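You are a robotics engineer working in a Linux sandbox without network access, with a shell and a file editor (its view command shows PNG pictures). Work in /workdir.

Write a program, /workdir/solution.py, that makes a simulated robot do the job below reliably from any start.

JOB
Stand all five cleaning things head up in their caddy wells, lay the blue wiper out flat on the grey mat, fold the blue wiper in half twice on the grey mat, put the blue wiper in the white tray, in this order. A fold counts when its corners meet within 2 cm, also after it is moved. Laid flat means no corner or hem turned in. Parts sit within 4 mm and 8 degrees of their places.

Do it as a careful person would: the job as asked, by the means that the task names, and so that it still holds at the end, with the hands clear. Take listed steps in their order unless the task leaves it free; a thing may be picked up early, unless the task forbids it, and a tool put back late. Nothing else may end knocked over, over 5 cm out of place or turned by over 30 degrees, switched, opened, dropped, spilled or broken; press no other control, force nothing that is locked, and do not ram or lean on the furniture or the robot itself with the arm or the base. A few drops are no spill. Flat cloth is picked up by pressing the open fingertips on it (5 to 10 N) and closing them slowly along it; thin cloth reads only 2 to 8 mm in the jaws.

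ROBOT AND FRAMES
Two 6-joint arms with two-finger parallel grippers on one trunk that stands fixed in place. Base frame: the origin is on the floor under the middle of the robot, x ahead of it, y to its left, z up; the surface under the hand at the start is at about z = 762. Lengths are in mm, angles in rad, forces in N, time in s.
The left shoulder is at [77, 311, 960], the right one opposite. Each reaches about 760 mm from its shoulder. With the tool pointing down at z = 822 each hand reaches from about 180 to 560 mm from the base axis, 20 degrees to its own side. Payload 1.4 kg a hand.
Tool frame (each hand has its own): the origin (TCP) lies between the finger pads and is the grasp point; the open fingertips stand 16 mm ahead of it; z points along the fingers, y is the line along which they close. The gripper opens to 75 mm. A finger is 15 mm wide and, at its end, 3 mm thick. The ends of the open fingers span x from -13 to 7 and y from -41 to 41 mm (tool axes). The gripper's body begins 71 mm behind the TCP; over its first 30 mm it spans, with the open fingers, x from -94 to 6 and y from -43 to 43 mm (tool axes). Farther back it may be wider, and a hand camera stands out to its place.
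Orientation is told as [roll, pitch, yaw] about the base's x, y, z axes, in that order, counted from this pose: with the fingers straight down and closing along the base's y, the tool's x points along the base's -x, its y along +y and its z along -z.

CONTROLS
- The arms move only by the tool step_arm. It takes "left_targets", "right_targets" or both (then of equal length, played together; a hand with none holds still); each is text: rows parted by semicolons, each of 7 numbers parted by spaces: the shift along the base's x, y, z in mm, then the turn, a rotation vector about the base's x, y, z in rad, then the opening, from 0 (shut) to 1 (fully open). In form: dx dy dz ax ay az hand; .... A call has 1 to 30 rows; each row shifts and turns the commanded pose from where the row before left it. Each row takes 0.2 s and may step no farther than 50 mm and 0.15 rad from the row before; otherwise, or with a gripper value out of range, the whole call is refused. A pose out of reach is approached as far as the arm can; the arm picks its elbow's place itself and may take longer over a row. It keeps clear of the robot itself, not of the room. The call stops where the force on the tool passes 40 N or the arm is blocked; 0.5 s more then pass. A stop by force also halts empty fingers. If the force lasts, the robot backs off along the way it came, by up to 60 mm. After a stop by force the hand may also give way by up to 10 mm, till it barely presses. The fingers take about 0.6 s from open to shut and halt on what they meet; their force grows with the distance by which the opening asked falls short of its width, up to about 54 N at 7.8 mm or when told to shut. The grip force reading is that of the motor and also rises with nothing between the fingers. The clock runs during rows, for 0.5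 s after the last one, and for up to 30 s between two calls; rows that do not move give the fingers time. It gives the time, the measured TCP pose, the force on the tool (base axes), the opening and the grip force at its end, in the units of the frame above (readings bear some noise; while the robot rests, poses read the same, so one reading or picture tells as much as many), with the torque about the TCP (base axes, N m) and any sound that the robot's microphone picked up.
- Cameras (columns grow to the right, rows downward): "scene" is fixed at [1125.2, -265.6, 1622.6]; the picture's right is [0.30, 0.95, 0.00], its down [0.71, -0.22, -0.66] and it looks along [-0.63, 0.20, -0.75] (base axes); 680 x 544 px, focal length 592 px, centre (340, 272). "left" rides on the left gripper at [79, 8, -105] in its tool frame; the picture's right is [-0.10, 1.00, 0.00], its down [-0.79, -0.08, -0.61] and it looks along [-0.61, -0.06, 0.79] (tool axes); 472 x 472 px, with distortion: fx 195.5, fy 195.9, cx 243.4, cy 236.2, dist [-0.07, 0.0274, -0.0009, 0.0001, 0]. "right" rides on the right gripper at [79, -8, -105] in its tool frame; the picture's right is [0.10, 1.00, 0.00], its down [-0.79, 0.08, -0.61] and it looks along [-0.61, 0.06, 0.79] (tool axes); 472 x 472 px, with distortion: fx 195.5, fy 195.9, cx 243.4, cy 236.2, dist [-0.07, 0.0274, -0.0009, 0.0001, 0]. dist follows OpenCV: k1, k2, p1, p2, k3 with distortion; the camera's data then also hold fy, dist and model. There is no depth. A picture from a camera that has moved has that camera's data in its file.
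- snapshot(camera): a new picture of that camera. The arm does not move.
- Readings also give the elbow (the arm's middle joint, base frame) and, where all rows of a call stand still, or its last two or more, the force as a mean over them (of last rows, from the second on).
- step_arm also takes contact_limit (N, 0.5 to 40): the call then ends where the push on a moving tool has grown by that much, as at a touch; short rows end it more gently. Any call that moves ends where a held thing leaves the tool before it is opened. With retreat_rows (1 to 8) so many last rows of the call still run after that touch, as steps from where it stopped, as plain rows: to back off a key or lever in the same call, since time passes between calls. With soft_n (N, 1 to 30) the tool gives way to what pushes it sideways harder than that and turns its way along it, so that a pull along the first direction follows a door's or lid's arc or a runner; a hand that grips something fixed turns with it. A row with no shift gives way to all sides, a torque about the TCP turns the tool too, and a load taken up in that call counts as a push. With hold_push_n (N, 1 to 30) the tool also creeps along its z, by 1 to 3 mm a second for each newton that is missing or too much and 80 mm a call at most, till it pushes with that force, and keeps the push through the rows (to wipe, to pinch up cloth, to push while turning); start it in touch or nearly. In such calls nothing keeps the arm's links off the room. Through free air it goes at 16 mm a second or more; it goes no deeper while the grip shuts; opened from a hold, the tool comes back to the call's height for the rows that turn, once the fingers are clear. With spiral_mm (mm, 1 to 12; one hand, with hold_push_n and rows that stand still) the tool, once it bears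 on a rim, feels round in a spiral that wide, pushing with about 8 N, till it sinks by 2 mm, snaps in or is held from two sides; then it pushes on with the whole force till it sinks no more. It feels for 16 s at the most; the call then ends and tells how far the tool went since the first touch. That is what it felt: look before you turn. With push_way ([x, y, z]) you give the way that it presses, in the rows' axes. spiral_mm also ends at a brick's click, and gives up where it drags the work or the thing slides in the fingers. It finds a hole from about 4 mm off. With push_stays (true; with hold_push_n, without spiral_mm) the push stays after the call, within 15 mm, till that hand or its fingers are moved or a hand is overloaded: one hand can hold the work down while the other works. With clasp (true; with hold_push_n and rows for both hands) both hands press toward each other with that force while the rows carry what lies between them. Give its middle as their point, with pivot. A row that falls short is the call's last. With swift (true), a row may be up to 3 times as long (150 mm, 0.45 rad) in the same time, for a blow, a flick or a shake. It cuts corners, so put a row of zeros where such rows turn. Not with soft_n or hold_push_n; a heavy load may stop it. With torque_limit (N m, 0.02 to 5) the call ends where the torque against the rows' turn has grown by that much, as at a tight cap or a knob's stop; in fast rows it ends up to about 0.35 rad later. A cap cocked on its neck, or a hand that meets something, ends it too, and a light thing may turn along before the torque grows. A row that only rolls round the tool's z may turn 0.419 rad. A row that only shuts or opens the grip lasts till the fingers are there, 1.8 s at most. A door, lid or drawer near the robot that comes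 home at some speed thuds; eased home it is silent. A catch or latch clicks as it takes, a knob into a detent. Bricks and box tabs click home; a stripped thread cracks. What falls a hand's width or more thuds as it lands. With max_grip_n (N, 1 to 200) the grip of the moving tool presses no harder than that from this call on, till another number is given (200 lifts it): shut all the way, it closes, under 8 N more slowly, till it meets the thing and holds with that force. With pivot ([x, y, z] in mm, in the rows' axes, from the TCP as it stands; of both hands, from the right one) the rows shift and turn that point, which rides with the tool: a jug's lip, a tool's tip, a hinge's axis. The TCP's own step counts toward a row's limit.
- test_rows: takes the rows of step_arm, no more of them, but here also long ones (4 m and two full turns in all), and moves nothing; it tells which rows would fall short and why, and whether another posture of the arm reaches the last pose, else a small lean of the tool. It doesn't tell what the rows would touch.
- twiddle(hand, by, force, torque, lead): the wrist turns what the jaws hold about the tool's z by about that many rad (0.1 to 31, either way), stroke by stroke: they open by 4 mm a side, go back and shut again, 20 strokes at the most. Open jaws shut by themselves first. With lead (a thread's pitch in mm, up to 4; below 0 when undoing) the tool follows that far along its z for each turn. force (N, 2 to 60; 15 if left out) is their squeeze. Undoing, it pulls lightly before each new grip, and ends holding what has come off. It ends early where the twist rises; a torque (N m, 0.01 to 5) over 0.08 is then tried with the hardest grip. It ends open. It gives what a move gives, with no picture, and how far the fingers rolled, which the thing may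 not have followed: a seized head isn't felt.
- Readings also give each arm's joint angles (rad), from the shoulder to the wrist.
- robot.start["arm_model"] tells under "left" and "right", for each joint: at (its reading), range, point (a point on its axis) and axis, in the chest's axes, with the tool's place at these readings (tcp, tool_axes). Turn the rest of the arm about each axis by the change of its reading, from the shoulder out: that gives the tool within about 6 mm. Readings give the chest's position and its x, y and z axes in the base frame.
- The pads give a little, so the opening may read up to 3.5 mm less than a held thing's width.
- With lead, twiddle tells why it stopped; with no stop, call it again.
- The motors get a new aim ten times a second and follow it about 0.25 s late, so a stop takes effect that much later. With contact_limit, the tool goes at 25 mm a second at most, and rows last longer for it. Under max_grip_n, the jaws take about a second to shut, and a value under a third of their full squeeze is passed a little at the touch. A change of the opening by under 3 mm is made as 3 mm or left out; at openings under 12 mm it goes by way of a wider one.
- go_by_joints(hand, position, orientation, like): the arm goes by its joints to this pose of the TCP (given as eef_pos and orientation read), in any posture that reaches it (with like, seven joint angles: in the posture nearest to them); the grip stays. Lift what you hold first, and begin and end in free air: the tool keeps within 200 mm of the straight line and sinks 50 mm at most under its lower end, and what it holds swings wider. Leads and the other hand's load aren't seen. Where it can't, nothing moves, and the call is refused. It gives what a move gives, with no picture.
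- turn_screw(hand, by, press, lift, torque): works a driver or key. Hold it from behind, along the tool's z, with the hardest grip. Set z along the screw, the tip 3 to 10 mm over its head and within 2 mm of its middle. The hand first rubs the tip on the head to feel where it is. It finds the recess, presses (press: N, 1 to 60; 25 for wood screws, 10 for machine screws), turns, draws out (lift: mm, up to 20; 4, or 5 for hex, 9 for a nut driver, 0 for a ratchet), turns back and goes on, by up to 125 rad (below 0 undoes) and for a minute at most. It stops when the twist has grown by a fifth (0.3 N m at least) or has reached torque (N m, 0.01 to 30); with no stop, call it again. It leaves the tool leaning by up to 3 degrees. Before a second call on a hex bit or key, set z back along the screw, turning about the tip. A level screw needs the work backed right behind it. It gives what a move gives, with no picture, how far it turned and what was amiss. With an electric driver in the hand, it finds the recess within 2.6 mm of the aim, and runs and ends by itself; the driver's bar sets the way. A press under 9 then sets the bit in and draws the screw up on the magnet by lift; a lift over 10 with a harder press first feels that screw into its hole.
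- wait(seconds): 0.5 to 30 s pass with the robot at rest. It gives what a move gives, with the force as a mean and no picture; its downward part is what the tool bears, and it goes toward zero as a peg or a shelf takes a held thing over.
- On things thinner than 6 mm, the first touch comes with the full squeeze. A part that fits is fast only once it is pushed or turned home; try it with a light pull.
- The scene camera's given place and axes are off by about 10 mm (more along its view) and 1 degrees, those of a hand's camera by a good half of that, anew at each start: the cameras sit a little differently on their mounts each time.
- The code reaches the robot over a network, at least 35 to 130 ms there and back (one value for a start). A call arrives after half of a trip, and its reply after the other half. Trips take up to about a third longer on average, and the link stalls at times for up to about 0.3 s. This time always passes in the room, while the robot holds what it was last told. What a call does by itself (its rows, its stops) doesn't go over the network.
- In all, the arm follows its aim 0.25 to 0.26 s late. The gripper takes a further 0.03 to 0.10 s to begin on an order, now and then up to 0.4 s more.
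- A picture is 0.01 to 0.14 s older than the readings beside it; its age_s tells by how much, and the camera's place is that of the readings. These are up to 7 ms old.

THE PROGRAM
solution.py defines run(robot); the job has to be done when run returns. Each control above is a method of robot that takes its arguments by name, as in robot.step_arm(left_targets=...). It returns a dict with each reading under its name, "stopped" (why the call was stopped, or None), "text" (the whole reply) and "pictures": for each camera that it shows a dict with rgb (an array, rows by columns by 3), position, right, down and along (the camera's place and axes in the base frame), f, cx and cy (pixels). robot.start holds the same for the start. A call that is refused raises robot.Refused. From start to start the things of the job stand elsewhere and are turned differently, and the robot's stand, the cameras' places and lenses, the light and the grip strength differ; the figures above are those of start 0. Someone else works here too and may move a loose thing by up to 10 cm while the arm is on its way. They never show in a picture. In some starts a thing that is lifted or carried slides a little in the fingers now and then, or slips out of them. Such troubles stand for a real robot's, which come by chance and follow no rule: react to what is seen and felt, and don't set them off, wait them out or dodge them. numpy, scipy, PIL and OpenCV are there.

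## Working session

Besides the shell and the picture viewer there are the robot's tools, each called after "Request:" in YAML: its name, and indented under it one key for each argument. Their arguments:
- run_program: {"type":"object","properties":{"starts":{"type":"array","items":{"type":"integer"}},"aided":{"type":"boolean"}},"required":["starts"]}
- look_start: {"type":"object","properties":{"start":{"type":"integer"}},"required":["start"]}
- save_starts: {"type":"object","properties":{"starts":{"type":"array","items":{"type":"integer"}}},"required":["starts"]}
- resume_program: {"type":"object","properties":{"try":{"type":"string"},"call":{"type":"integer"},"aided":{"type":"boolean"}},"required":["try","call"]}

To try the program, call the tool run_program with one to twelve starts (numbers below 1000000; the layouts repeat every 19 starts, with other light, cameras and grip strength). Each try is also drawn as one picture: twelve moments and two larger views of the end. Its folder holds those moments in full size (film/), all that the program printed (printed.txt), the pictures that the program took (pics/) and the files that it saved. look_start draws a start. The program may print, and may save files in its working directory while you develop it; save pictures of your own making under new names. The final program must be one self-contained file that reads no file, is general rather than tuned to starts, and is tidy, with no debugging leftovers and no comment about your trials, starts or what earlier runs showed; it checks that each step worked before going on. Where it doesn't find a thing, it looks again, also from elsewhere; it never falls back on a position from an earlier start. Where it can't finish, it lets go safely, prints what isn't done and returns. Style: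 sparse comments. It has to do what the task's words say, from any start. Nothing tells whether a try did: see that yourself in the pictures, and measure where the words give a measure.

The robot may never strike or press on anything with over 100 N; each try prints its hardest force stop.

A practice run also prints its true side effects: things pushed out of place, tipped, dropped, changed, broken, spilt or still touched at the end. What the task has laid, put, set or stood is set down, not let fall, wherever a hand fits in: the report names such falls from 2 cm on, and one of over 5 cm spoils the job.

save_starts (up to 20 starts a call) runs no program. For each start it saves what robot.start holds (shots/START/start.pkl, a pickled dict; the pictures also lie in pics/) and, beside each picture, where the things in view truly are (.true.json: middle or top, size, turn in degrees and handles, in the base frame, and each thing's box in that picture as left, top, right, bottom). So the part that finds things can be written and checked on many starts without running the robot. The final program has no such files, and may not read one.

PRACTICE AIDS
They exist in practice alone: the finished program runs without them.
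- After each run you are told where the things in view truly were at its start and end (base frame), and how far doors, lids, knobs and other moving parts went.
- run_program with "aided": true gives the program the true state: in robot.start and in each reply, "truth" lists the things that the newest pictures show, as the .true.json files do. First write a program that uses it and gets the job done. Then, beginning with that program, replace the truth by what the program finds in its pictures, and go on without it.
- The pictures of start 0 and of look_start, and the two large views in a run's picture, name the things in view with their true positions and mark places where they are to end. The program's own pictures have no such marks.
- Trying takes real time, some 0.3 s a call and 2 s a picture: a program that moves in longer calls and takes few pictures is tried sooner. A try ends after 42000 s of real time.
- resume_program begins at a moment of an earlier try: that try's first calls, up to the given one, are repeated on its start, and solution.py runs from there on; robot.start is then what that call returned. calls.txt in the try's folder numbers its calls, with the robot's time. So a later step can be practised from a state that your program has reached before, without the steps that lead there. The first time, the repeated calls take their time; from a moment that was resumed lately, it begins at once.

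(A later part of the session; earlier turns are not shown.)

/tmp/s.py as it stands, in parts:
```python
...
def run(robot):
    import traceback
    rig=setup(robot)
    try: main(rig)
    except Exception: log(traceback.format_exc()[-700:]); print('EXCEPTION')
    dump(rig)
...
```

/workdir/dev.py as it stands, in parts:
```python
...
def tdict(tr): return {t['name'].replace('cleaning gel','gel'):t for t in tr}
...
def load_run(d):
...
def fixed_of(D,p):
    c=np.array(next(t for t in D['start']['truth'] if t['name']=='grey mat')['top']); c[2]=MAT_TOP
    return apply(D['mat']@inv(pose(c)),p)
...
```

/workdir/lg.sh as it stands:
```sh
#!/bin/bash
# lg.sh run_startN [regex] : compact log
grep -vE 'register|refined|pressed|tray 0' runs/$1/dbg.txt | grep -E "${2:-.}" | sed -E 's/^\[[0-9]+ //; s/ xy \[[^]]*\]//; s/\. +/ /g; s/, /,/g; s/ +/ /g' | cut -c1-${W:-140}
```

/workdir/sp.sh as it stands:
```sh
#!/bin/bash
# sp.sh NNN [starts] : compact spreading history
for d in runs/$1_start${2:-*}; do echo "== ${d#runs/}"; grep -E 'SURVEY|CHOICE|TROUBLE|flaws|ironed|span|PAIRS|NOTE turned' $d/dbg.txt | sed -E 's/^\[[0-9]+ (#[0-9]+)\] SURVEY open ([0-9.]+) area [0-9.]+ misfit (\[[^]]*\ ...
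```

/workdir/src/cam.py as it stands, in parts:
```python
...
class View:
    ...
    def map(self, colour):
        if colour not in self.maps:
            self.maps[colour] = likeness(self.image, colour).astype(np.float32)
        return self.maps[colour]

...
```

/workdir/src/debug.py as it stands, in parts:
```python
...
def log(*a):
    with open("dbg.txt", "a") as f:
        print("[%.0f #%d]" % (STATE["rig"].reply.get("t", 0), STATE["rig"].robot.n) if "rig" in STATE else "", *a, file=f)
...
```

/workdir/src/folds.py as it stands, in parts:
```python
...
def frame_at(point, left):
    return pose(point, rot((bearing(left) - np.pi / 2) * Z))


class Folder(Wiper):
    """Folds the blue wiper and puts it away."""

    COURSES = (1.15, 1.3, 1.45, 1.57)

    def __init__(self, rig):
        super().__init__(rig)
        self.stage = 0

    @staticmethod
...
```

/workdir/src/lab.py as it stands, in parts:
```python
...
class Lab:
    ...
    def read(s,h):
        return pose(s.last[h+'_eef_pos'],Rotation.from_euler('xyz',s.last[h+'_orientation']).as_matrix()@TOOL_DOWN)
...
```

```bash
cd /workdir; for d in runs/121_*; do echo -n "${d#runs/121_start}: "; grep -E 'TROUBLE|NOTE DONE|LEFT' $d/dbg.txt | sed -E 's/^\[([0-9]+) #([0-9]+)\]/\1#\2/; s/ [rl] reach .*//; s/TROUBLE //; s/NOTE //; s/the blue wiper/W/; s/the //g' | tr '\n' '|'; echo; done; python3 t_2.py 121 | sed -E 's/ +/ /g; s/\( /(/g; s/moved \([^)]*\) //'; python3 t_3.py 121 | sed -E 's/ +/ /g; s/\( /(/g'
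```

```text
100: 330#195 LEFT []|365#211 there is no room for left arm|430#239 W hangs folded|524#288 there is no free way for right arm|1427#796 LATE|
101: 212#121 caddy isn't where it was seen|247#150 flux pen isn't where it was seen|374#239 LEFT []|674#408 DONE|1005#591 DONE|1036#606 there is no room for left arm|1468#836 DONE|
102: 312#187 LEFT []|617#359 SETBACK W doesn't lie folded in tray|858#491 there is no room to carry W|963#540 W hangs folded|1383#756 DONE|
103: 340#219 LEFT []|825#511 DONE|1124#682 DONE|
105: 316#187 LEFT []|708#399 DONE|1001#565 DONE|1205#682 SETBACK left arm was stopped on its way|1514#853 DONE|
107: 409#251 LEFT []|853#510 DONE|1160#673 DONE|
110: 326#187 LEFT []|626#353 DONE|644#363 hands can't get at W|947#533 DONE|1218#690 SETBACK a move lies beyond right arm's reach|1464#824 SETBACK a move lies beyond right arm's reach|1472#827 LATE|
111: 168#98 caddy isn't where it was seen|363#221 LEFT []|656#386 SETBACK first fold came out askew|908#536 a move lies beyond left arm's reach|1408#834 LATE|
113: 436#264 LEFT []|652#382 there is no room to lay W down|718#411 W hangs folded|1420#799 LATE|
96: 163#97 swab tube has slipped out of fingers|449#280 LEFT []|1147#678 SETBACK W doesn't lie folded in tray|1160#688 SETBACK there is no room to take folded wiper|1451#856 SETBACK W doesn't lie folded in tray|1460#864 LATE|
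97: 316#195 LEFT []|614#359 DONE|990#564 DONE|1356#765 DONE|
99: 371#221 LEFT []|845#483 SETBACK second fold came out askew|1162#654 SETBACK W doesn't lie folded in tray|1288#724 W hangs folded|1415#782 LATE|
101 371 f1 (19,-15) (3, -2) len 283 clamp (-53, 16) tip (-64,-28) z23 held (-10,-35) z43 end (-5, 11) (9, 12) max 17
101 556 f1 (7, 0) (4, -0) len 288 clamp (-51, 25) tip (-61,-23) z21 held (-5,-35) z43 end (-2, 4) (5, 8) max 14
101 799 f1 (4, -6) (2, 3) len 286 clamp (-50, 19) tip (-67,-17) z22 held (-10,-28) z41 end (-8, 11) (5, 9) max 20
102 321 f1 (6, 2) (1, 3) len 289 clamp (-50, 26) tip (-62,-29) z16 held (-8,-31) z38 end (-4, 2) (4, 2) max 7
102 719 f1 (8, 1) (2, 2) len 289 clamp (-53, 21) tip (-56,-20) z26 held (-0,-34) z43 end (4, 10) (3, 4) max 14
103 474 f1 (-0, 11) (1, -4) len 289 clamp (-59, 19) tip (-66,-30) z17 held (-4,-22) z31 end (0, -3) (-2, -3) max 13
103 645 f1 (-2, 12) (-4, -6) len 287 clamp (-63, 20) tip (-65,-27) z24 held (-0,-28) z41 end (5, -1) (-2, -5) max 12
105 363 f1 (-4, -3) (1, 11) len 284 clamp (-62, 26) tip (-75,-27) z14 held (-13,-13) z35 end (-7, 2) (-7, 8) max 17
105 529 f1 (0, 4) (3, 6) len 291 clamp (-59, 25) tip (-59,-30) z21 held (5,-25) z41 end (8, -2) (-3, 1) max 13
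105 816 f1 (-1, 2) (3, 1) len 291 clamp (-61, 21) tip (-62,-25) z15 held (-6, -8) z32 end (3, 3) (-2, 3) max 6
107 474 f1 (-4, -7) (-3, -7) len 285 clamp (-53, 25) tip (-58,-23) z15 held (1,-36) z38 end (5, 4) (-7, 2) max 14
107 636 f1 (-5, -6) (3, 2) len 289 clamp (-57, 25) tip (-61,-23) z23 held (1,-28) z45 end (7, 1) (-5, -0) max 14
110 317 f1 (6, 2) (-0, 0) len 290 clamp (-53, 24) tip (-62,-24) z18 held (-5,-29) z43 end (-1, 12) (4, 2) max 13
110 496 f1 (5, 5) (2, 5) len 289 clamp (-55, 22) tip (-64,-18) z20 held (-5,-20) z43 end (0, 9) (1, 1) max 12
96 642 f1 (-4, 7) (-0, -9) len 290 clamp (-50, 26) tip (-56,-17) z29 held (-3,-32) z48 end (2, 23) (3,-12) max 32
96 818 f1 (4, 2) (-0, -1) len 289 clamp (-55, 28) tip (-57,-33) z23 held (-13,-52) z43 end (0, -5) (0, 2) max 10
97 322 f1 (7, -4) (-3, -2) len 293 clamp (-53, 22) tip (-56,-28) z21 held (2,-34) z38 end (3, -2) (4, 5) max 7
97 528 f1 (0, 2) (-2, -9) len 289 clamp (-53, 25) tip (-56,-25) z19 held (2,-34) z36 end (2, 3) (0, 1) max 11
97 729 f1 (-0, 4) (2, -9) len 288 clamp (-56, 24) tip (-62,-28) z20 held (-2,-26) z38 end (-1, -0) (-2, -2) max 12
99 473 f1 (-1, 4) (3, 3) len 289 clamp (-69, 21) tip (-45,-34) z21 held (29,-42) z30 end (32, -2) (-9, 9) max 38
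99 618 f1 (-2, 2) (5, -2) len 291 clamp (-56, 23) tip (-53,-22) z25 held (2,-22) z47 end (7, 7) (-3, 3) max 12
101 394 (-6, 10) 17 (-6, 10) 17 (-5, 11) 17 (-4, 12) 18 (-4, 12) 16 (-5, 12) 17 B moved 30 gap 6.9 -9 -18 1.0 1.05
101 577 (-2, 4) 14 (-3, 4) 13 (-2, 5) 13 (-2, 6) 12 (-3, 3) 12 (-3, 2) 14 B moved 12 gap 2.8 1 -10 1.0 1.05
101 822 (-9, 10) 20 (-9, 10) 19 (-10, 10) 20 (-7, 12) 18 (-8, 9) 18 (-8, 8) 18 B moved 18 gap 2.8 -2 -15 1.0 1.05
102 345 (-4, 2) 7 (-5, 2) 7 (-3, -0) 6 (-2, -3) 7 (-2, -4) 8 (-2, -4) 8 B moved 20 gap 4.3 -11 -8 1.0 1.05
102 742 (2, 10) 14 (2, 10) 14 (2, 9) 12 (3, 8) 12 (1, 8) 10 (1, 7) 10 B moved 21 gap 2.3 -13 -7 1.0 1.0
103 497 (0, -3) 13 (0, -3) 13 (0, -3) 12 (0, -4) 13 (1, -7) 12 (2, -7) 12 B moved 59 gap 3.3 -19 -49 1.0 1.05
103 668 (5, -1) 12 (5, -1) 12 (6, -2) 12 (5, -2) 11 (6, -5) 12 (6, -5) 12 B moved 38 gap 2.6 -11 -24 1.0 1.05
105 385 (-7, 2) 17 (-7, 1) 16 (-6, 2) 16 (-5, 3) 14 (-5, 0) 12 (-6, -1) 13 B moved 34 gap 2.9 -9 -24 1.0 1.0
105 551 (8, -2) 13 (8, -1) 12 (8, -2) 12 (7, -3) 11 (8, -4) 11 (7, -4) 11 B moved 26 gap 2.9 -7 -15 1.0 1.0
105 839 (3, 3) 6 (3, 3) 6 (4, 2) 6 (5, 1) 8 (7, -3) 12 (6, -3) 12 B moved 29 gap 7.4 -10 -15 1.0 1.0
107 496 (5, 5) 14 (4, 6) 15 (5, 5) 15 (6, 4) 12 (9, -2) 12 (8, -1) 12 B moved 57 gap 3.1 -25 -62 1.0 1.1
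107 659 (6, 2) 14 (6, 2) 14 (7, 2) 13 (8, 3) 11 (8, -2) 11 (8, -2) 11 B moved 59 gap 2.7 -24 -62 1.0 1.1
110 339 (-3, 12) 13 (-1, 12) 13 (-2, 12) 13 (-5, 6) 9 (-2, 0) 6 (-2, -1) 6 B moved 60 gap 2.5 -25 -59 0.85 0.95
110 519 (-1, 8) 12 (-1, 8) 12 (-1, 7) 12 (-4, 5) 9 (-3, 1) 6 (-3, 1) 6 B moved 64 gap 3.0 -25 -61 0.85 0.95
96 664 (-1, 23) 32 (-3, 23) 33 (-1, 23) 32 (8, 18) 29 (9, 12) 23 (9, 12) 23 B moved 25 gap 3.8 -22 -26 0.85 0.65
96 842 (1, -5) 10 (2, -5) 10 (2, -4) 9 (1, -5) 7 (-0, -7) 9 (-1, -7) 10 B moved 22 gap 4.5 -24 -24 0.85 0.65
97 345 (3, -2) 7 (3, -2) 7 (3, -2) 7 (3, -2) 6 (2, -3) 6 (2, -4) 7 B moved 22 gap 2.7 4 -16 1.0 1.1
97 550 (2, 3) 11 (2, 4) 12 (3, 3) 10 (5, 2) 10 (4, 1) 7 (3, 0) 7 B moved 25 gap 2.7 0 -19 1.0 1.1
97 751 (-1, -0) 12 (-1, 0) 11 (-1, 1) 12 (0, 1) 12 (-0, -0) 10 (-1, -1) 10 B moved 20 gap 2.5 3 -18 1.0 1.1
99 640 (7, 7) 12 (6, 8) 13 (8, 7) 12 (6, 4) 9 (5, 3) 9 (4, 2) 8 B moved 24 gap 3.4 -15 -27 0.85 0.9
```

```bash
cd /workdir; for s in 102:35 96:67 96:85 99:65; do ./lg.sh 121_start${s%:*} "#${s#*:}[0-9]\] NOTE"; done;  W=420 python3 cv.py 6 300 121_102:335-359/under,shut,gate,down,packet 121_96:832-856/under,shut,gate,down,packet 121_99:630-654/under,shut,gate,down,packet 121_96:654-678/under,shut,gate,down,packet
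```

```text
#356] NOTE misfit 23 3 [2 6 2 4.] False
#359] NOTE in tray [-77.7 -61.6] [79.4 76.5]
#675] NOTE misfit 22 6 [ 4 2 6 11.] False
#678] NOTE in tray [-79.5 -86.6] [78.8 85.5]
#853] NOTE misfit 37 6 [4 4 7 7.] False
#856] NOTE in tray [-76.3 -84.7] [85.5 85 ]
#651] NOTE misfit 36 5 [ 4 6 3 12.] False
#654] NOTE in tray [-84 -68.5] [73.8 69.9]
#659] NOTE misfit 35 5 [ 3 6 5 13.] False
```

View /workdir/v/a.png

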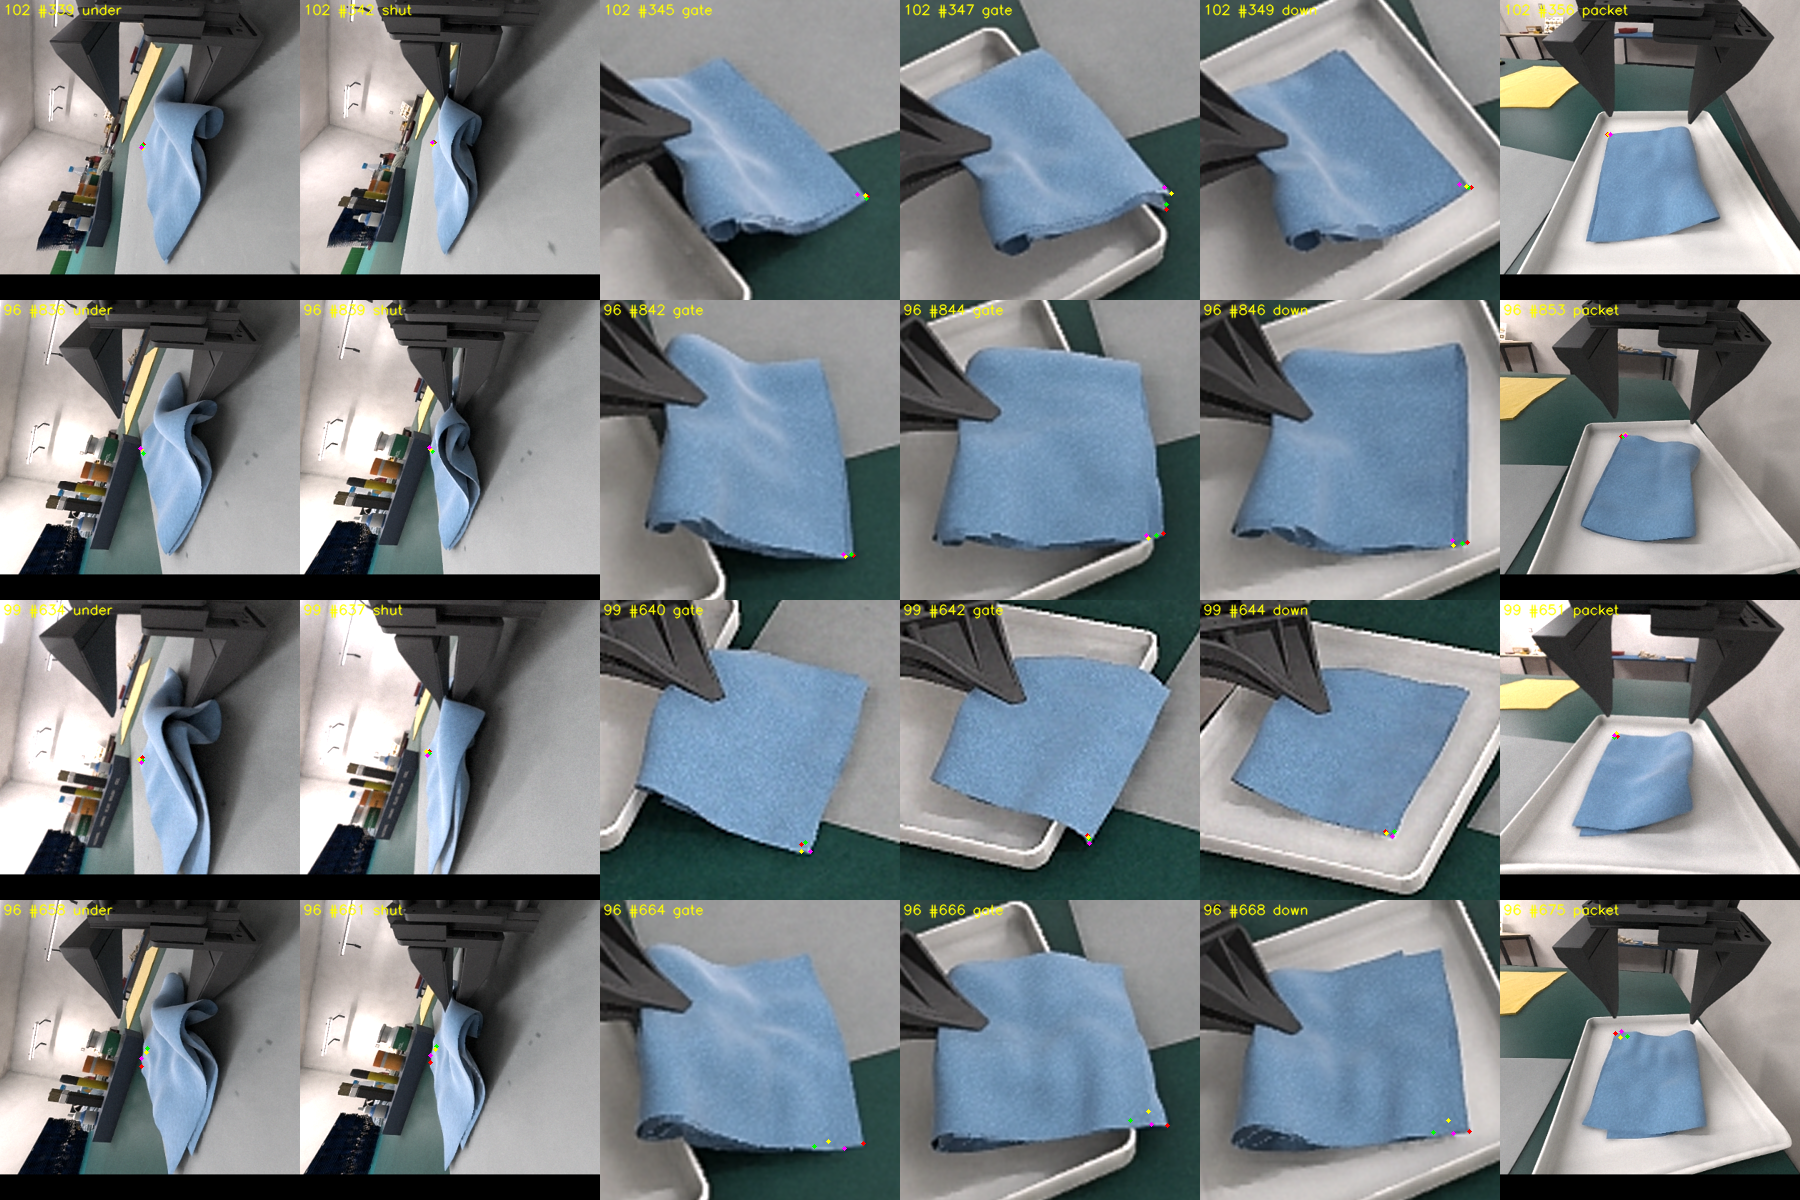

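```bash
cd /workdir && cat > t_6.py <<'EOF'
# scoop outcome vs outer layer's offset at the middle of the crease
exec(open('dev.py').read())
import re
rows=[]
for d in sorted(sum([glob.glob('runs/%s_*'%r) for r in sys.argv[1:]],[])):
    if not os.path.exists(d+'/log.pkl'): continue
    D=load_run(d); L=D['log']; W=lambda e: tdict(e['truth'] or []).get('blue wiper'); own=lambda e:fixed_of(D,np.array(W(e)['own_corners']))
    for i,e in enumerate(L):
        if e['tag']=='gate' and L[i-1]['tag']!='gate':
            try:
                h=next(x for x in L[i::-1] if x['tag']=='half' and x['cam']=='scene'); c0=own(h); o=np.argsort(c0[:,1]); T,B=o[:2],o[2:]
                pairs_=[(t,b) for t in T for b in B if (t-b)%2]; t,b=min(pairs_,key=lambda p:c0[p[0],2]+c0[p[1],2])
                p,u,s=[next(x for x in L[i::-1] if x['tag']==t) for t in ('packet','under','shut')]; f=next(x for x in L[i:] if x['tag']=='packet')
                c=own(p); R=frame_at(Z,c0[B].mean(0)-c0[T].mean(0))[:3,:3]; v=(c[t]-c[b])@R
                if abs(v[1])<25: rows.append((v[1]+v[0]/2,'%s %3s %d outer(%3.0f,%3.0f) top %2.0f -> under %2.0f moved %2.0f gap %.1f open %.2f top %2.0f'%(d[5:8],d[14:],e['n'],*v[:2],W(p)['top_z']-762,W(u)['top_z']-762,(own(u)-c)[B].mean(0)[1],s['gaps']['right'],W(f)['lies_open'],W(f)['top_z']-764)))
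            except Exception as x: pass
for m,r in sorted(rows): print('%3.0f'%m,r)
EOF
python3 t_6.py 107 117 120 121
```

```text
-10 117  82 449 outer(-10, -5) top 13 -> under 35 moved 34 gap 3.5 open 0.24 top 31
 -8 117  82 615 outer( -5, -5) top 16 -> under 39 moved 31 gap 3.8 open 0.24 top 28
 -6 121  96 842 outer(  0, -6) top 16 -> under 38 moved 22 gap 4.5 open 0.22 top 29
 -5 117  81 397 outer(  0, -5) top 21 -> under 33 moved 19 gap 2.7 open 0.26 top 19
 -5 117  84 607 outer(-10,  0) top 22 -> under 26 moved 61 gap 2.9 open 0.27 top 16
 -3 117  86 635 outer( -8,  1) top 11 -> under 37 moved 30 gap 3.6 open 0.25 top 27
 -2 117  86 328 outer(  7, -6) top 18 -> under 31 moved 17 gap 2.3 open 0.26 top 15
 -2 121  97 345 outer(  3, -3) top 18 -> under 31 moved 22 gap 2.7 open 0.26 top 15
 -2 117  79 866 outer( -5,  1) top 15 -> under 32 moved 18 gap 2.6 open 0.26 top 13
 -1 121 102 345 outer( -6,  2) top 11 -> under 36 moved 20 gap 4.3 open 0.25 top 23
 -0 121 101 577 outer( -3,  1) top 14 -> under 32 moved 12 gap 2.8 open 0.27 top 15
 -0 117  79 599 outer( 16, -8) top 14 -> under 28 moved 18 gap 2.6 open 0.26 top 13
  0 117  91 327 outer( -7,  4) top 14 -> under 33 moved 19 gap 2.8 open 0.26 top 13
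  1 121 101 394 outer( -9,  5) top 17 -> under 32 moved 30 gap 6.9 open 0.24 top 20
  1 121 103 497 outer(  1,  1) top 21 -> under 26 moved 59 gap 3.3 open 0.26 top 16
  2 117  88 745 outer( -5,  4) top 19 -> under 30 moved 46 gap 3.5 open 0.26 top 22
  3 121 105 385 outer( -4,  4) top 19 -> under 30 moved 34 gap 2.9 open 0.27 top 19
  3 121 101 822 outer(-10,  8) top 19 -> under 33 moved 18 gap 2.8 open 0.27 top 17
  3 120  84 497 outer( 11, -2) top 18 -> under 25 moved 63 gap 2.9 open 0.27 top 15
  4 117  86 481 outer( -7,  8) top 17 -> under 30 moved 17 gap 2.6 open 0.27 top 18
  4 121 107 659 outer(  8,  0) top 21 -> under 26 moved 59 gap 2.7 open 0.26 top 18
  4 121 107 496 outer(  8,  0) top 20 -> under 26 moved 57 gap 3.1 open 0.26 top 16
  5 121 105 839 outer(  4,  2) top 18 -> under 31 moved 29 gap 7.4 open 0.26 top 19
  5 121 105 551 outer( 10, -0) top 18 -> under 31 moved 26 gap 2.9 open 0.26 top 15
  6 121  97 751 outer( -1,  6) top 19 -> under 33 moved 20 gap 2.5 open 0.27 top 17
  7 117  89 691 outer(-14, 14) top 16 -> under 31 moved 22 gap 2.7 open 0.27 top 16
  7 117  79 417 outer( -2,  8) top 18 -> under 26 moved 61 gap 2.6 open 0.26 top 19
  8 121 103 668 outer(  7,  4) top 19 -> under 26 moved 38 gap 2.6 open 0.27 top 17
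  9 121  97 550 outer(  2,  8) top 14 -> under 26 moved 25 gap 2.7 open 0.27 top 12
  9 121  99 640 outer( 10,  4) top 15 -> under 45 moved 24 gap 3.4 open 0.23 top 38
  9 121 110 339 outer( -4, 11) top 15 -> under 22 moved 60 gap 2.5 open 0.26 top 13
 10 121 102 742 outer(  4,  8) top 15 -> under 31 moved 21 gap 2.3 open 0.27 top 14
 11 121 110 519 outer(  1, 11) top 18 -> under 27 moved 64 gap 3.0 open 0.26 top 17
 13 117  80 392 outer( -2, 14) top 21 -> under 39 moved 29 gap 4.0 open 0.26 top 19
 15 121  96 664 outer(  4, 14) top 18 -> under 42 moved 25 gap 3.8 open 0.24 top 27
```

```bash
cd /workdir; cat t_4.py; for s in 100 113 111 96; do ./sp.sh 121 $s | sed -E 's/drag (\[[0-9]\]) /d/g; s/flaws ([0-9]+ [0-9]+) [^t]*true/fl \1/g' | cut -c1-1500; done
```

```text
# slanting history: corner miss, gap, hang length, lowest-to-corner, catch-to-corner, span, next open
import sys,re,glob,numpy as np
for d in sorted(sum([glob.glob('runs/%s_*'%r) for r in sys.argv[1:]],[])):
    out=[]; cur=None; op=None
    for l in open(d+'/dbg.txt'):
        near=lambda:'%.0f'%np.linalg.norm(eval(l[l.index('[['):]),axis=1).min()
        if m:=re.search(r'SURVEY open ([\d.]+)',l):
            op=m[1]
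            if cur: out.append(' '.join(cur)+' >'+op[1:]); cur=None
        elif m:=re.search(r'#(\d+)\] CHOICE drag \[\d\] \[(\d+)',l): cur=['#'+m[1],'m'+m[2]]
        elif cur is None: continue
        elif m:=re.search(r'lifted right GAP ([\d.]+)',l): cur.append('g'+m[1])
        elif m:=re.search(r'NOTE tip \[.*?(-\d+)\.\]',l): cur.append('L%s/%s'%(m[1][1:],near()))
        elif m:=re.search(r'NOTE caught ([-\d.]+)',l): cur.append('c%s/%s'%(near(),m[1]))
        elif m:=re.search(r'span (\d+)',l): cur.append('sp'+m[1])
        elif 'TROUBLE' in l: cur.append('!')
    print(d[14:],' | '.join(out))
== 121_start100
 | #197 S0.26 d[4] TROUBLE there is no room for the left arm | #218 S0.24 d[4] TROUBLE the blue wiper hangs folded | #246 S0.23 d[25] TROUBLE there is no free way for the right arm | #294 S0.23 d[52] sp308 | #335 S0.76 hem [1 0] [5 2] sp219 | #363 S0.95 fl 29 12 [ 6 8 17 3] hem [3 2] [3 1] sp218 | #399 S0.97 fl 14 7 [ 2 6 9 18] iron | #416 S0.96 fl 14 6 [ 2 6 8 19] sp261 | #447 S0.64 turned 1 5 turned 2 4 | #454 S0.64 hem [2 3] [13 12] sp221 | #484 S0.82 hem [0 1] [3 3] sp211 | #512 S0.92 d[3] sp297 | #554 S0.57 hem [3 2] [ 9 13] sp205 | #584 S0.8 hem [1 0] [5 1] sp218 | #611 S0.94 fl 16 18 [40 3 9 10] iron | #628 S0.95 fl 16 10 [32 2 10 11] sp267 | #659 S0.69 turned 1 7 turned 2 1 | #666 S0.69 hem [0 1] [2 4] sp205 | #695 S0.96 fl 21 4 [6 7 6 2] hem [2 3] [4 2] sp218 | #730 S0.94 fl 18 15 [ 8 7 3 28] iron | #748 S0.95 fl 21 5 [ 8 7 6 19] d[4] sp304 TROUBLE LATE 
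== 121_start113
 | #266 S0.29 d[26] sp220 TROUBLE there is no room to lay the blue wiper down | #391 S0.25 d[35] TROUBLE the blue wiper hangs folded | #418 S0.18 d[2] sp294 | #458 S0.51 hem [0 1] [ 9 14] sp186 | #487 S0.83 hem [2 3] [3 1] sp214 | #514 S0.92 fl 27 7 [ 2 4 31 18] hem [2 3] [9 2] sp187 | #560 S0.91 hem [0 1] [ 3 18] sp188 | #589 S0.89 d[19] sp305 | #633 S0.56 d[99] sp278 | #714 S0.42 d[24] sp264 | #758 S0.48 d[51] sp294 TROUBLE LATE 
== 121_start111
TROUBLE the caddy isn't where it was seen | #223 S0.28 d[31] sp284 | #281 S0.38 d[3] sp339 | #323 S0.56 hem [0 3] [1 2] sp217 | #352 S0.97 fl 9 4 [3 6 4 7] sp265 | #386 S0.52 PAIRS 1 [26 36] xy [26 36] TROUBLE SETBACK the first fold came out askew | #390 S0.52 hem [1 2] [4 1] sp218 | #419 S0.57 d[1] sp324 | #462 S0.63 hem [1 0] [4 4] sp215 | #491 S0.95 fl 25 13 [ 7 3 15 5] hem [3 2] [1 2] sp214 | #526 S0.94 hem [1 0] [2 2] TROUBLE a move lies beyond the left arm's reach | #545 S0.93 fl 14 25 [ 5 5 8 24] iron iron | #571 S0.94 fl 14 10 [ 4 5 7 17] hem [1 0] [5 4] sp208 | #610 S0.96 fl 27 11 [ 6 6 12 12] d[6] sp311 | #662 S0.68 hem [1 2] [1 3] sp218 | #692 S0.96 fl 21 10 [3 3 9 2] hem [3 0] [1 2] sp218 | #729 S0.91 hem [1 2] [0 2] sp219 | #759 S0.94 fl 20 6 [4 5 9 9] hem [3 0] [2 0] sp215 | #795 S0.89 d[3] sp303 TROUBLE LATE 
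== 121_start96
TROUBLE the swab tube has slipped out of the fingers | #282 S0.23 d[3] sp335 | #409 S0.59 hem [3 2] [1 2] sp216 | #438 S0.95 hem [1 0] [3 2] sp214 | #466 S0.96 fl 13 21 [ 4 6 4 21] iron | #485 S0.98 fl 9 16 [ 3 6 3 18] sp259 | #519 S0.68 turned 1 3 turned 2 7 | #525 S0.68 hem [0 1] [0 4] sp204 | #555 S0.96 hem [2 3] [4 5] sp214 | #583 S0.98 fl 6 6 [3 2 4 2] sp269 | #617 S0.51 PAIRS 1 [8 9] xy [8 9] | #634 S0.5 PAIRS drawn [10 9] xy [5 9] | #646 S0.28 PAIRS 2 [32 26 13 6 21 15] xy [32 26 13 6 20 14] | #666 S0.22 | #672 S0.24 PAIRS 2 [23 16 11 12 15 13] xy [23 16 10 12 14 12] TROUBLE SETBACK the blue wiper doesn't lie folded in the tray | #680 S0.24 PAIRS 2 [23 16 11 12 15 13] xy [23 16 10 12 14 12] TROUBLE SETBACK there is no room to take the folded wiper | #689 S0.24 d[3] sp313 | #732 S0.67 hem [2 1] [2 8] sp217 | #760 S0.96 fl 18 4 [3 2 7 4] sp267 | #795 S0.5 PAIRS 1 [1 5] xy [1 4] | #811 S0.49 PAIRS drawn [1 5] xy [1 4] | #822 S0.26 PAIRS 2 [ 1 6 10 6 9 4] xy [0 4 6 4 6 2] | #844 S0.2 | #850 S0.22 PAIRS 2 [ 3 9 10 7 8 3] xy [3 8 8 5 6 3] TROUBLE SETBACK the blue wiper doesn't lie folded in the tray | #858 S0.22 PAIRS 2 [ 3 9 10 7 8 3] xy [3 8 8 5 6 3] TROUBLE LATE 
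```

```bash
cd /workdir && python3 t_4.py 121 | sed -E 's/ +/ /g' | cut -c1-150 | head -90
```

```text
100 #197 m4 g1.7 ! >.24 | #218 m4 g2.3 ! >.23 | #246 m25 g0.0 g2.1 L249/13 c71/2.1 ! >.23 | #294 m52 g2.1 L336/18 c48/6.3 sp308 >.76 | #512 m3 g2.1 L3
101 #241 m29 g2.3 L310/7 c66/1.8 sp323 >.6 | #410 m4 g1.6 L332/13 c41/3.5 sp334 >.63 | #593 m2 g1.6 ! >.24 | #613 m107 g2.1 L226/11 c60/2.1 L221/85 c3
102 #189 m35 g1.6 L301/8 c54/1.8 sp299 >.54 | #369 m1 g0.0 g2.3 L269/29 c99/1.8 L216/10 c68/2.0 L212/123 c70/2.0 L198/67 c42/2.5 L196/11 c75/3.2 ! >.2
103 #221 m3 g2.0 L315/18 c61/0.0 L314/12 c40/0.0 L303/22 c46/2.0 sp289 >.52 | #513 m1 g1.7 L313/40 c79/2.0 sp308 >.63
105 #189 m28 g2.1 L263/13 c65/1.8 L259/21 c28/2.2 L351/25 c40/1.9 sp326 >.66 | #401 m4 g2.1 L325/21 c66/4.5 sp299 >.67 | #567 m3 g1.8 L315/25 c26/3.4 
107 #253 m9 g2.0 L304/13 c71/2.0 sp289 >.54 | #512 m3 g1.7 L335/9 c50/2.0 sp327 >.55
110 #189 m6 g1.8 L329/9 c52/2.0 sp323 >.56 | #355 m3 g0.0 ! >.26 | #366 m2 g1.8 L299/19 c64/1.8 sp299 >.61 | #535 m1 g0.0 g1.5 L319/7 c38/0.0 L320/13 
111 #223 m31 g2.2 L313/9 c24/0.0 L320/12 c24/1.8 sp284 >.38 | #281 m3 g1.5 L338/11 c82/1.8 sp339 >.56 | #419 m1 g1.8 L322/8 c57/1.8 sp324 >.63 | #618 
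113 #266 m26 g2.4 L276/22 c14/1.9 L265/14 c28/6.5 L210/68 c59/1.9 L218/10 c75/2.2 L270/11 c52/1.9 sp220 ! >.25 | #391 m35 g3.2 ! >.18 | #418 m2 g1.6 L
96 #282 m3 g2.4 L272/11 c39/1.8 L279/18 c55/2.4 L205/88 c11/1.8 L337/43 c13/1.4 L375/9 c59/2.1 sp335 >.59 | #689 m3 g1.8 L345/10 c23/1.8 sp313 >.67
97 #197 m6 g2.0 L306/11 c14/2.2 sp267 >.71 | #361 m1 g4.3 L274/26 c67/2.0 L281/20 c50/2.0 L279/8 c40/1.6 sp254 >.52 | #566 m3 g2.5 L272/40 c87/1.6 L23
99 #223 m30 g1.8 L308/9 c37/7.0 sp304 >.59 | #485 m5 g1.8 L304/33 c98/1.8 sp303 >.6 | #664 m101 g2.1 L212/15 c44/8.1 L295/7 c56/1.8 ! >.29
```

```bash
cd /workdir && python3 cv.py 6 300 121_111:470-526,590-610,675-795/hang,down,survey 121_100:345-399,465-512/hang,down,survey | tail -1; for s in 100 111 113 96; do grep -E 'TROUBLE' runs/121_start$s/dbg.txt | cut -c1-220 | grep -vE 'LATE|seen|slipped|tray$|hangs'; done; grep -h TROUBLE runs/121_start{110,105,101,102}/dbg.txt | grep -E 'beyond|stopped|no room|get at' | cut -c1-220; grep -h stopped runs/121_*/dbg.txt | cut -c1-250
```

```text
[365 #211] TROUBLE there is no room for the left arm l reach 0.13 19/20 j4 beam 158 room 140 alcohol dispenser apart 227
[524 #288] TROUBLE there is no free way for the right arm r reach 0.02 23/24 j4 beam 150 room 140 alcohol dispenser apart 220
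[656 #386] TROUBLE SETBACK the first fold came out askew l reach 0.17 17/18 j3 beam 91 room 72 rest apart 212
[908 #536] TROUBLE a move lies beyond the left arm's reach l reach 0.20 0/18 j3 beam 167 room 75 flux pen apart 90
[652 #382] TROUBLE there is no room to lay the blue wiper down r reach 0.22 0/14 j2 beam 62 room 62 alcohol dispenser; l reach 0.32 0/14 j2 beam 64 room 64 alcohol dispenser apart -11
[1147 #678] TROUBLE SETBACK the blue wiper doesn't lie folded in the tray r reach 0.27 0/2 j2 beam 313 room 38 tray apart 495
[1160 #688] TROUBLE SETBACK there is no room to take the folded wiper r reach -1.05 2/3 j2 beam 361 room -9 tray apart 495
[1451 #856] TROUBLE SETBACK the blue wiper doesn't lie folded in the tray r reach 0.45 0/2 j2 beam 311 room 37 tray apart 495
[644 #363] TROUBLE the hands can't get at the blue wiper r reach 0.29 0/14 j3 beam 171 room 38 tray apart 503
[1218 #690] TROUBLE SETBACK a move lies beyond the right arm's reach r reach 0.13 50/51 j2 beam 91 room 47 tray apart 200
[1464 #824] TROUBLE SETBACK a move lies beyond the right arm's reach r reach 0.13 50/51 j2 beam 92 room 46 tray apart 203
[1205 #682] TROUBLE SETBACK the left arm was stopped on its way l reach 0.14 3/4 j2 beam 166 room 140 alcohol dispenser apart 17
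[1036 #606] TROUBLE there is no room for the left arm l reach 0.23 20/21 j4 beam 159 room 140 alcohol dispenser apart 231
[858 #491] TROUBLE there is no room to carry the blue wiper r reach 0.14 27/28 j3 beam 328 room 140 alcohol dispenser; l reach 0.19 27/28 j3 beam 185 room 140 alcohol dispenser apart -33
[462 #253] stopped stopped in row 4 (right hand): the held thing left the tool; the commanded pose is now the measured one []
[1044 #608] stopped None ['row 1 (row 1: the arm would meet the other arm; short by 23.0 mm and 0.035 rad)']
[866 #493] stopped None ['row 3 (row 3: the arm would meet the other arm; short by 8.0 mm and 0.0 rad)']
[355 #226] stopped stopped in row 6 (right hand): the held thing left the tool; the commanded pose is now the measured one []
[331 #195] stopped stopped in row 5 (right hand): the held thing left the tool; the commanded pose is now the measured one []
[1016 #573] stopped stopped in row 6 (right hand): the held thing left the tool; the commanded pose is now the measured one []
[1205 #682] stopped None ["row 4 (row 4: the arm can't take that pose from this posture; short by 19.0 mm and 0.07 rad)"]
[1205 #682] TROUBLE SETBACK the left arm was stopped on its way l reach 0.14 3/4 j2 beam 166 room 140 alcohol dispenser apart 17
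[422 #257] stopped None ["row 6 (row 6: the arm would meet the robot's body; short by 5.0 mm and 0.017 rad)"]
[423 #258] stopped None ["row 1 (row 1: the arm would meet the robot's body; short by 22.0 mm and 0.07 rad)"]
[424 #259] stopped None ["row 1 (row 1: the arm would meet the robot's body; short by 14.0 mm and 0.052 rad)"]
[425 #260] stopped None ["row 1 (row 1: the arm would meet the robot's body; short by 14.0 mm and 0.052 rad)"]
[508 #307] stopped stopped in row 5 (right hand): the held thing left the tool; the commanded pose is now the measured one []
[800 #453] stopped stopped in row 6 (left hand): the held thing left the tool; the commanded pose is now the measured one []
[1239 #699] stopped stopped in row 6 (right hand): the held thing left the tool; the commanded pose is now the measured one []
[182 #108] stopped stopped in row 2 (left hand): the held thing left the tool; the commanded pose is now the measured one []
[160 #96] stopped stopped in row 6 (left hand): the held thing left the tool; the commanded pose is now the measured one []
[962 #574] stopped None ['row 17 (row 17: joint 3 at its end (1 is at the shoulder); short by 10.0 mm and 0.017 rad)']
[386 #228] stopped stopped in row 4 (right hand): the held thing left the tool; the commanded pose is now the measured one []
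```

View /workdir/v/a.png

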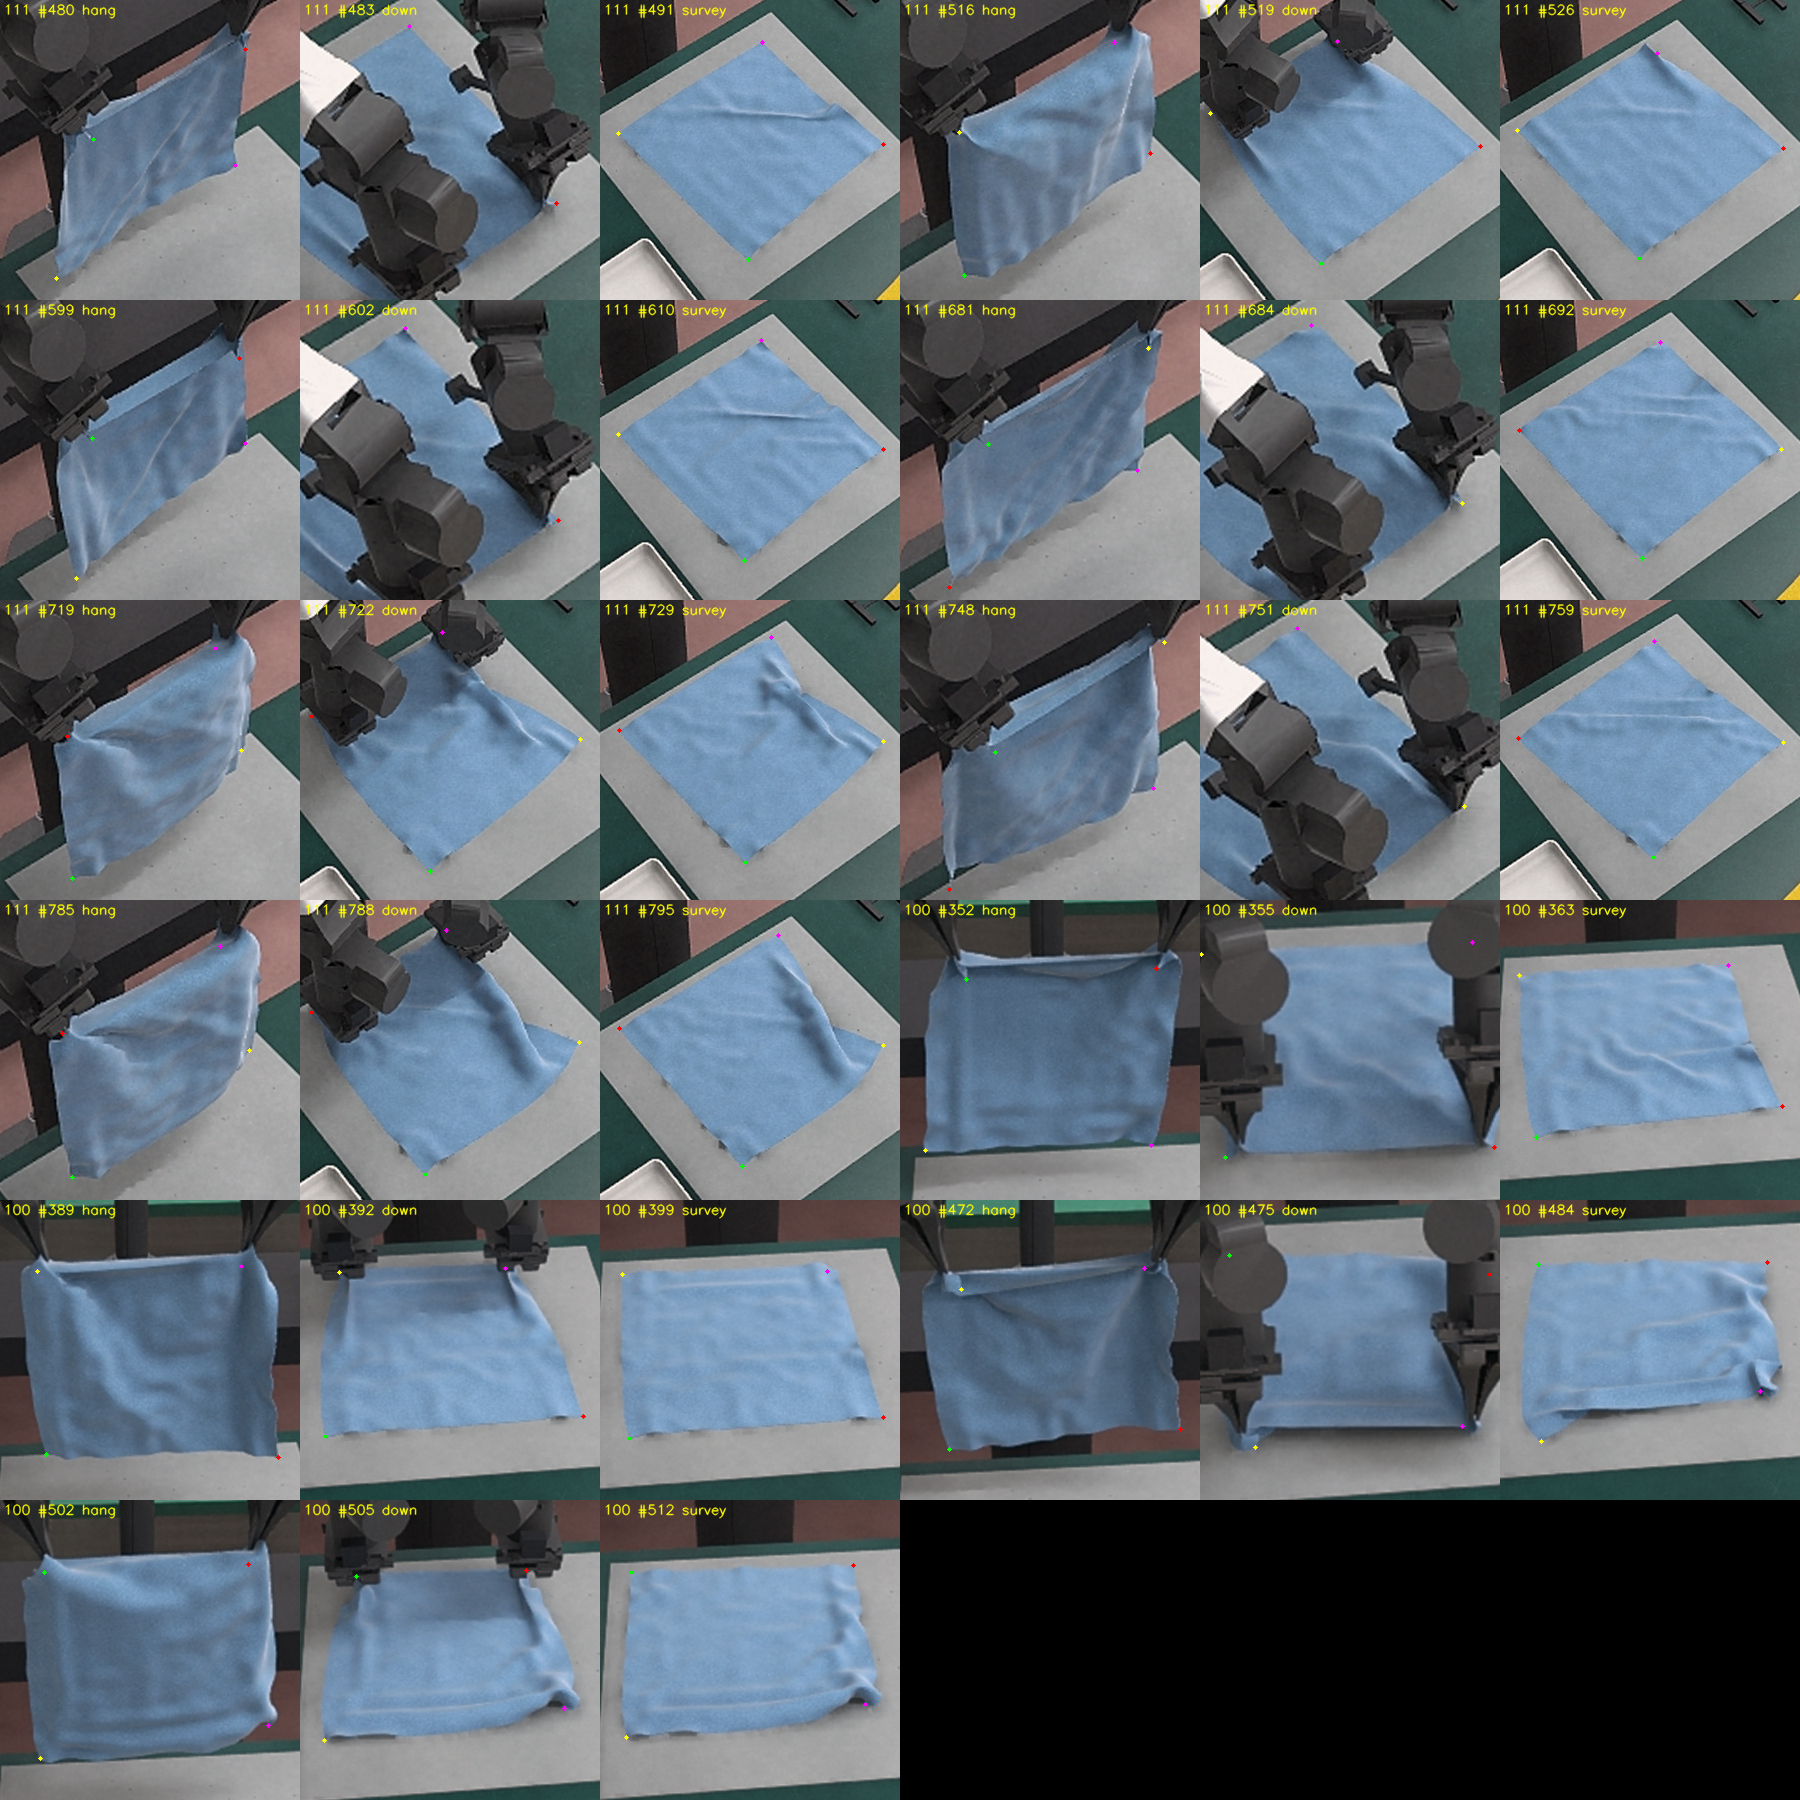

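```bash
cd /workdir; python3 - <<'EOF'
import re,subprocess
a=[]
for s in (102,113,96,101):
    ns=[int(m[1]) for l in open(f'runs/121_start{s}/dbg.txt') if (m:=re.search(r'#(\d+)\] NOTE tip',l))]
    lo={102:369,113:266,96:282,101:613}[s]; ns=[n for n in ns if n>lo][1:4]
    a.append(f'121_{s}:'+','.join(map(str,ns)))
print(a); subprocess.run(['python3','cv.py','6','300']+a)
EOF
W=150 ./lg.sh 121_start110 '#6(6[5-9]|[78].|90)\]' | grep -v SURVEY;  W=150 ./lg.sh 121_start105 '#6(7[5-9]|8[0-2])\]' | grep -v SURVEY; W=150 ./lg.sh 121_start99 '#4(4[5-9]|[5-7].|8[0-3])\]' | grep -v SURVEY; grep -l "#257\] stopped" runs/121_*/dbg.txt
```

```text
['121_102:423,444,465', '121_113:308,329,350', '121_96:325,346,368', '121_101:657,678']
#667] PAIRS 1 [4 8.] rel [[0,0,4],[4,-1,4],[37,-286,2],[30,-290,2]]
#667] NOTE misfit 11 20 [20 5 3 2.] True [ 403 -112 790.] 0.09
#671] NOTE pin True [-0.4 -0.8 0.1] [ 1.8 -2.2 1.6]
#673] NOTE under [-8.2 -6.6 -2.9] [-2.8 -1.9 2.7]
#679] NOTE end [ 4 8 19 3 4 2.] [-5.7 3 0 ]
#682] NOTE clamp 2.0
#682] NOTE course 1.15 back 40 x -62 19
#688] PAIRS drawn [5 3.] rel [[0,0,3],[4,-1,5],[21,-295,10],[18,-295,10]]
#688] NOTE trailing [ 1 -3 0.] [3 8 3 3.]
#690] TROUBLE SETBACK a move lies beyond the right arm's reach r reach 0.13 50/51 j2 beam 91 room 47 tray apart 200
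#677] NOTE pin True [ 2.8 -2.9 -0.2] [-1.3 1.6 1.9]
#679] NOTE under [-9.3 -2.7 -0.8] [-0.8 -3 4.9]
#682] stopped None ["row 4 (row 4: the arm can't take that pose from this posture; short by 19.0 mm and 0.07 rad)"]
#682] TROUBLE SETBACK the left arm was stopped on its way l reach 0.14 3/4 j2 beam 166 room 140 alcohol dispenser apart 17
#450] PAIRS 1 [5 9.] rel [[0,0,6],[-3,-3,3],[39,-290,2],[37,-286,10]]
#450] NOTE misfit 6 29 [27 4 6 7.] True [ 409 -104 794.] 0.09
#453] NOTE pin True [ 1.9 1 -0.2] [ 0.3 -0.1 2.2]
#455] NOTE under [-4.8 -2.3 -0.4] [-1.5 -2 2.3]
#461] NOTE end [10 24 29 8 4 8.] [-9.3 0.3 0 ]
#464] NOTE clamp 2.1
#464] NOTE course 1.15 back 70 x -53 26
#470] PAIRS drawn [ 4 11.] rel [[0,0,6],[-3,0,3],[55,-287,2],[48,-287,10]]
#470] NOTE trailing [-1 -3 0.] [3 4 2 4.]
#473] NOTE arc [-51.4 -29 20.7]
#480] PAIRS 2 [ 3 36 27 38 29 13.] rel [[0,0,5],[-2,-1,3],[36,-2,6],[26,6,2]]
#480] NOTE misfit 30 25 [ 1 1 9 33.] True
#483] NOTE quad [[-138,-135],[9,-141],[25,3],[-151,22]]
#483] TROUBLE SETBACK the second fold came out askew r reach 0.35 0/2 j2 beam 150 room 140 alcohol dispenser apart 263
runs/121_start107/dbg.txt
```

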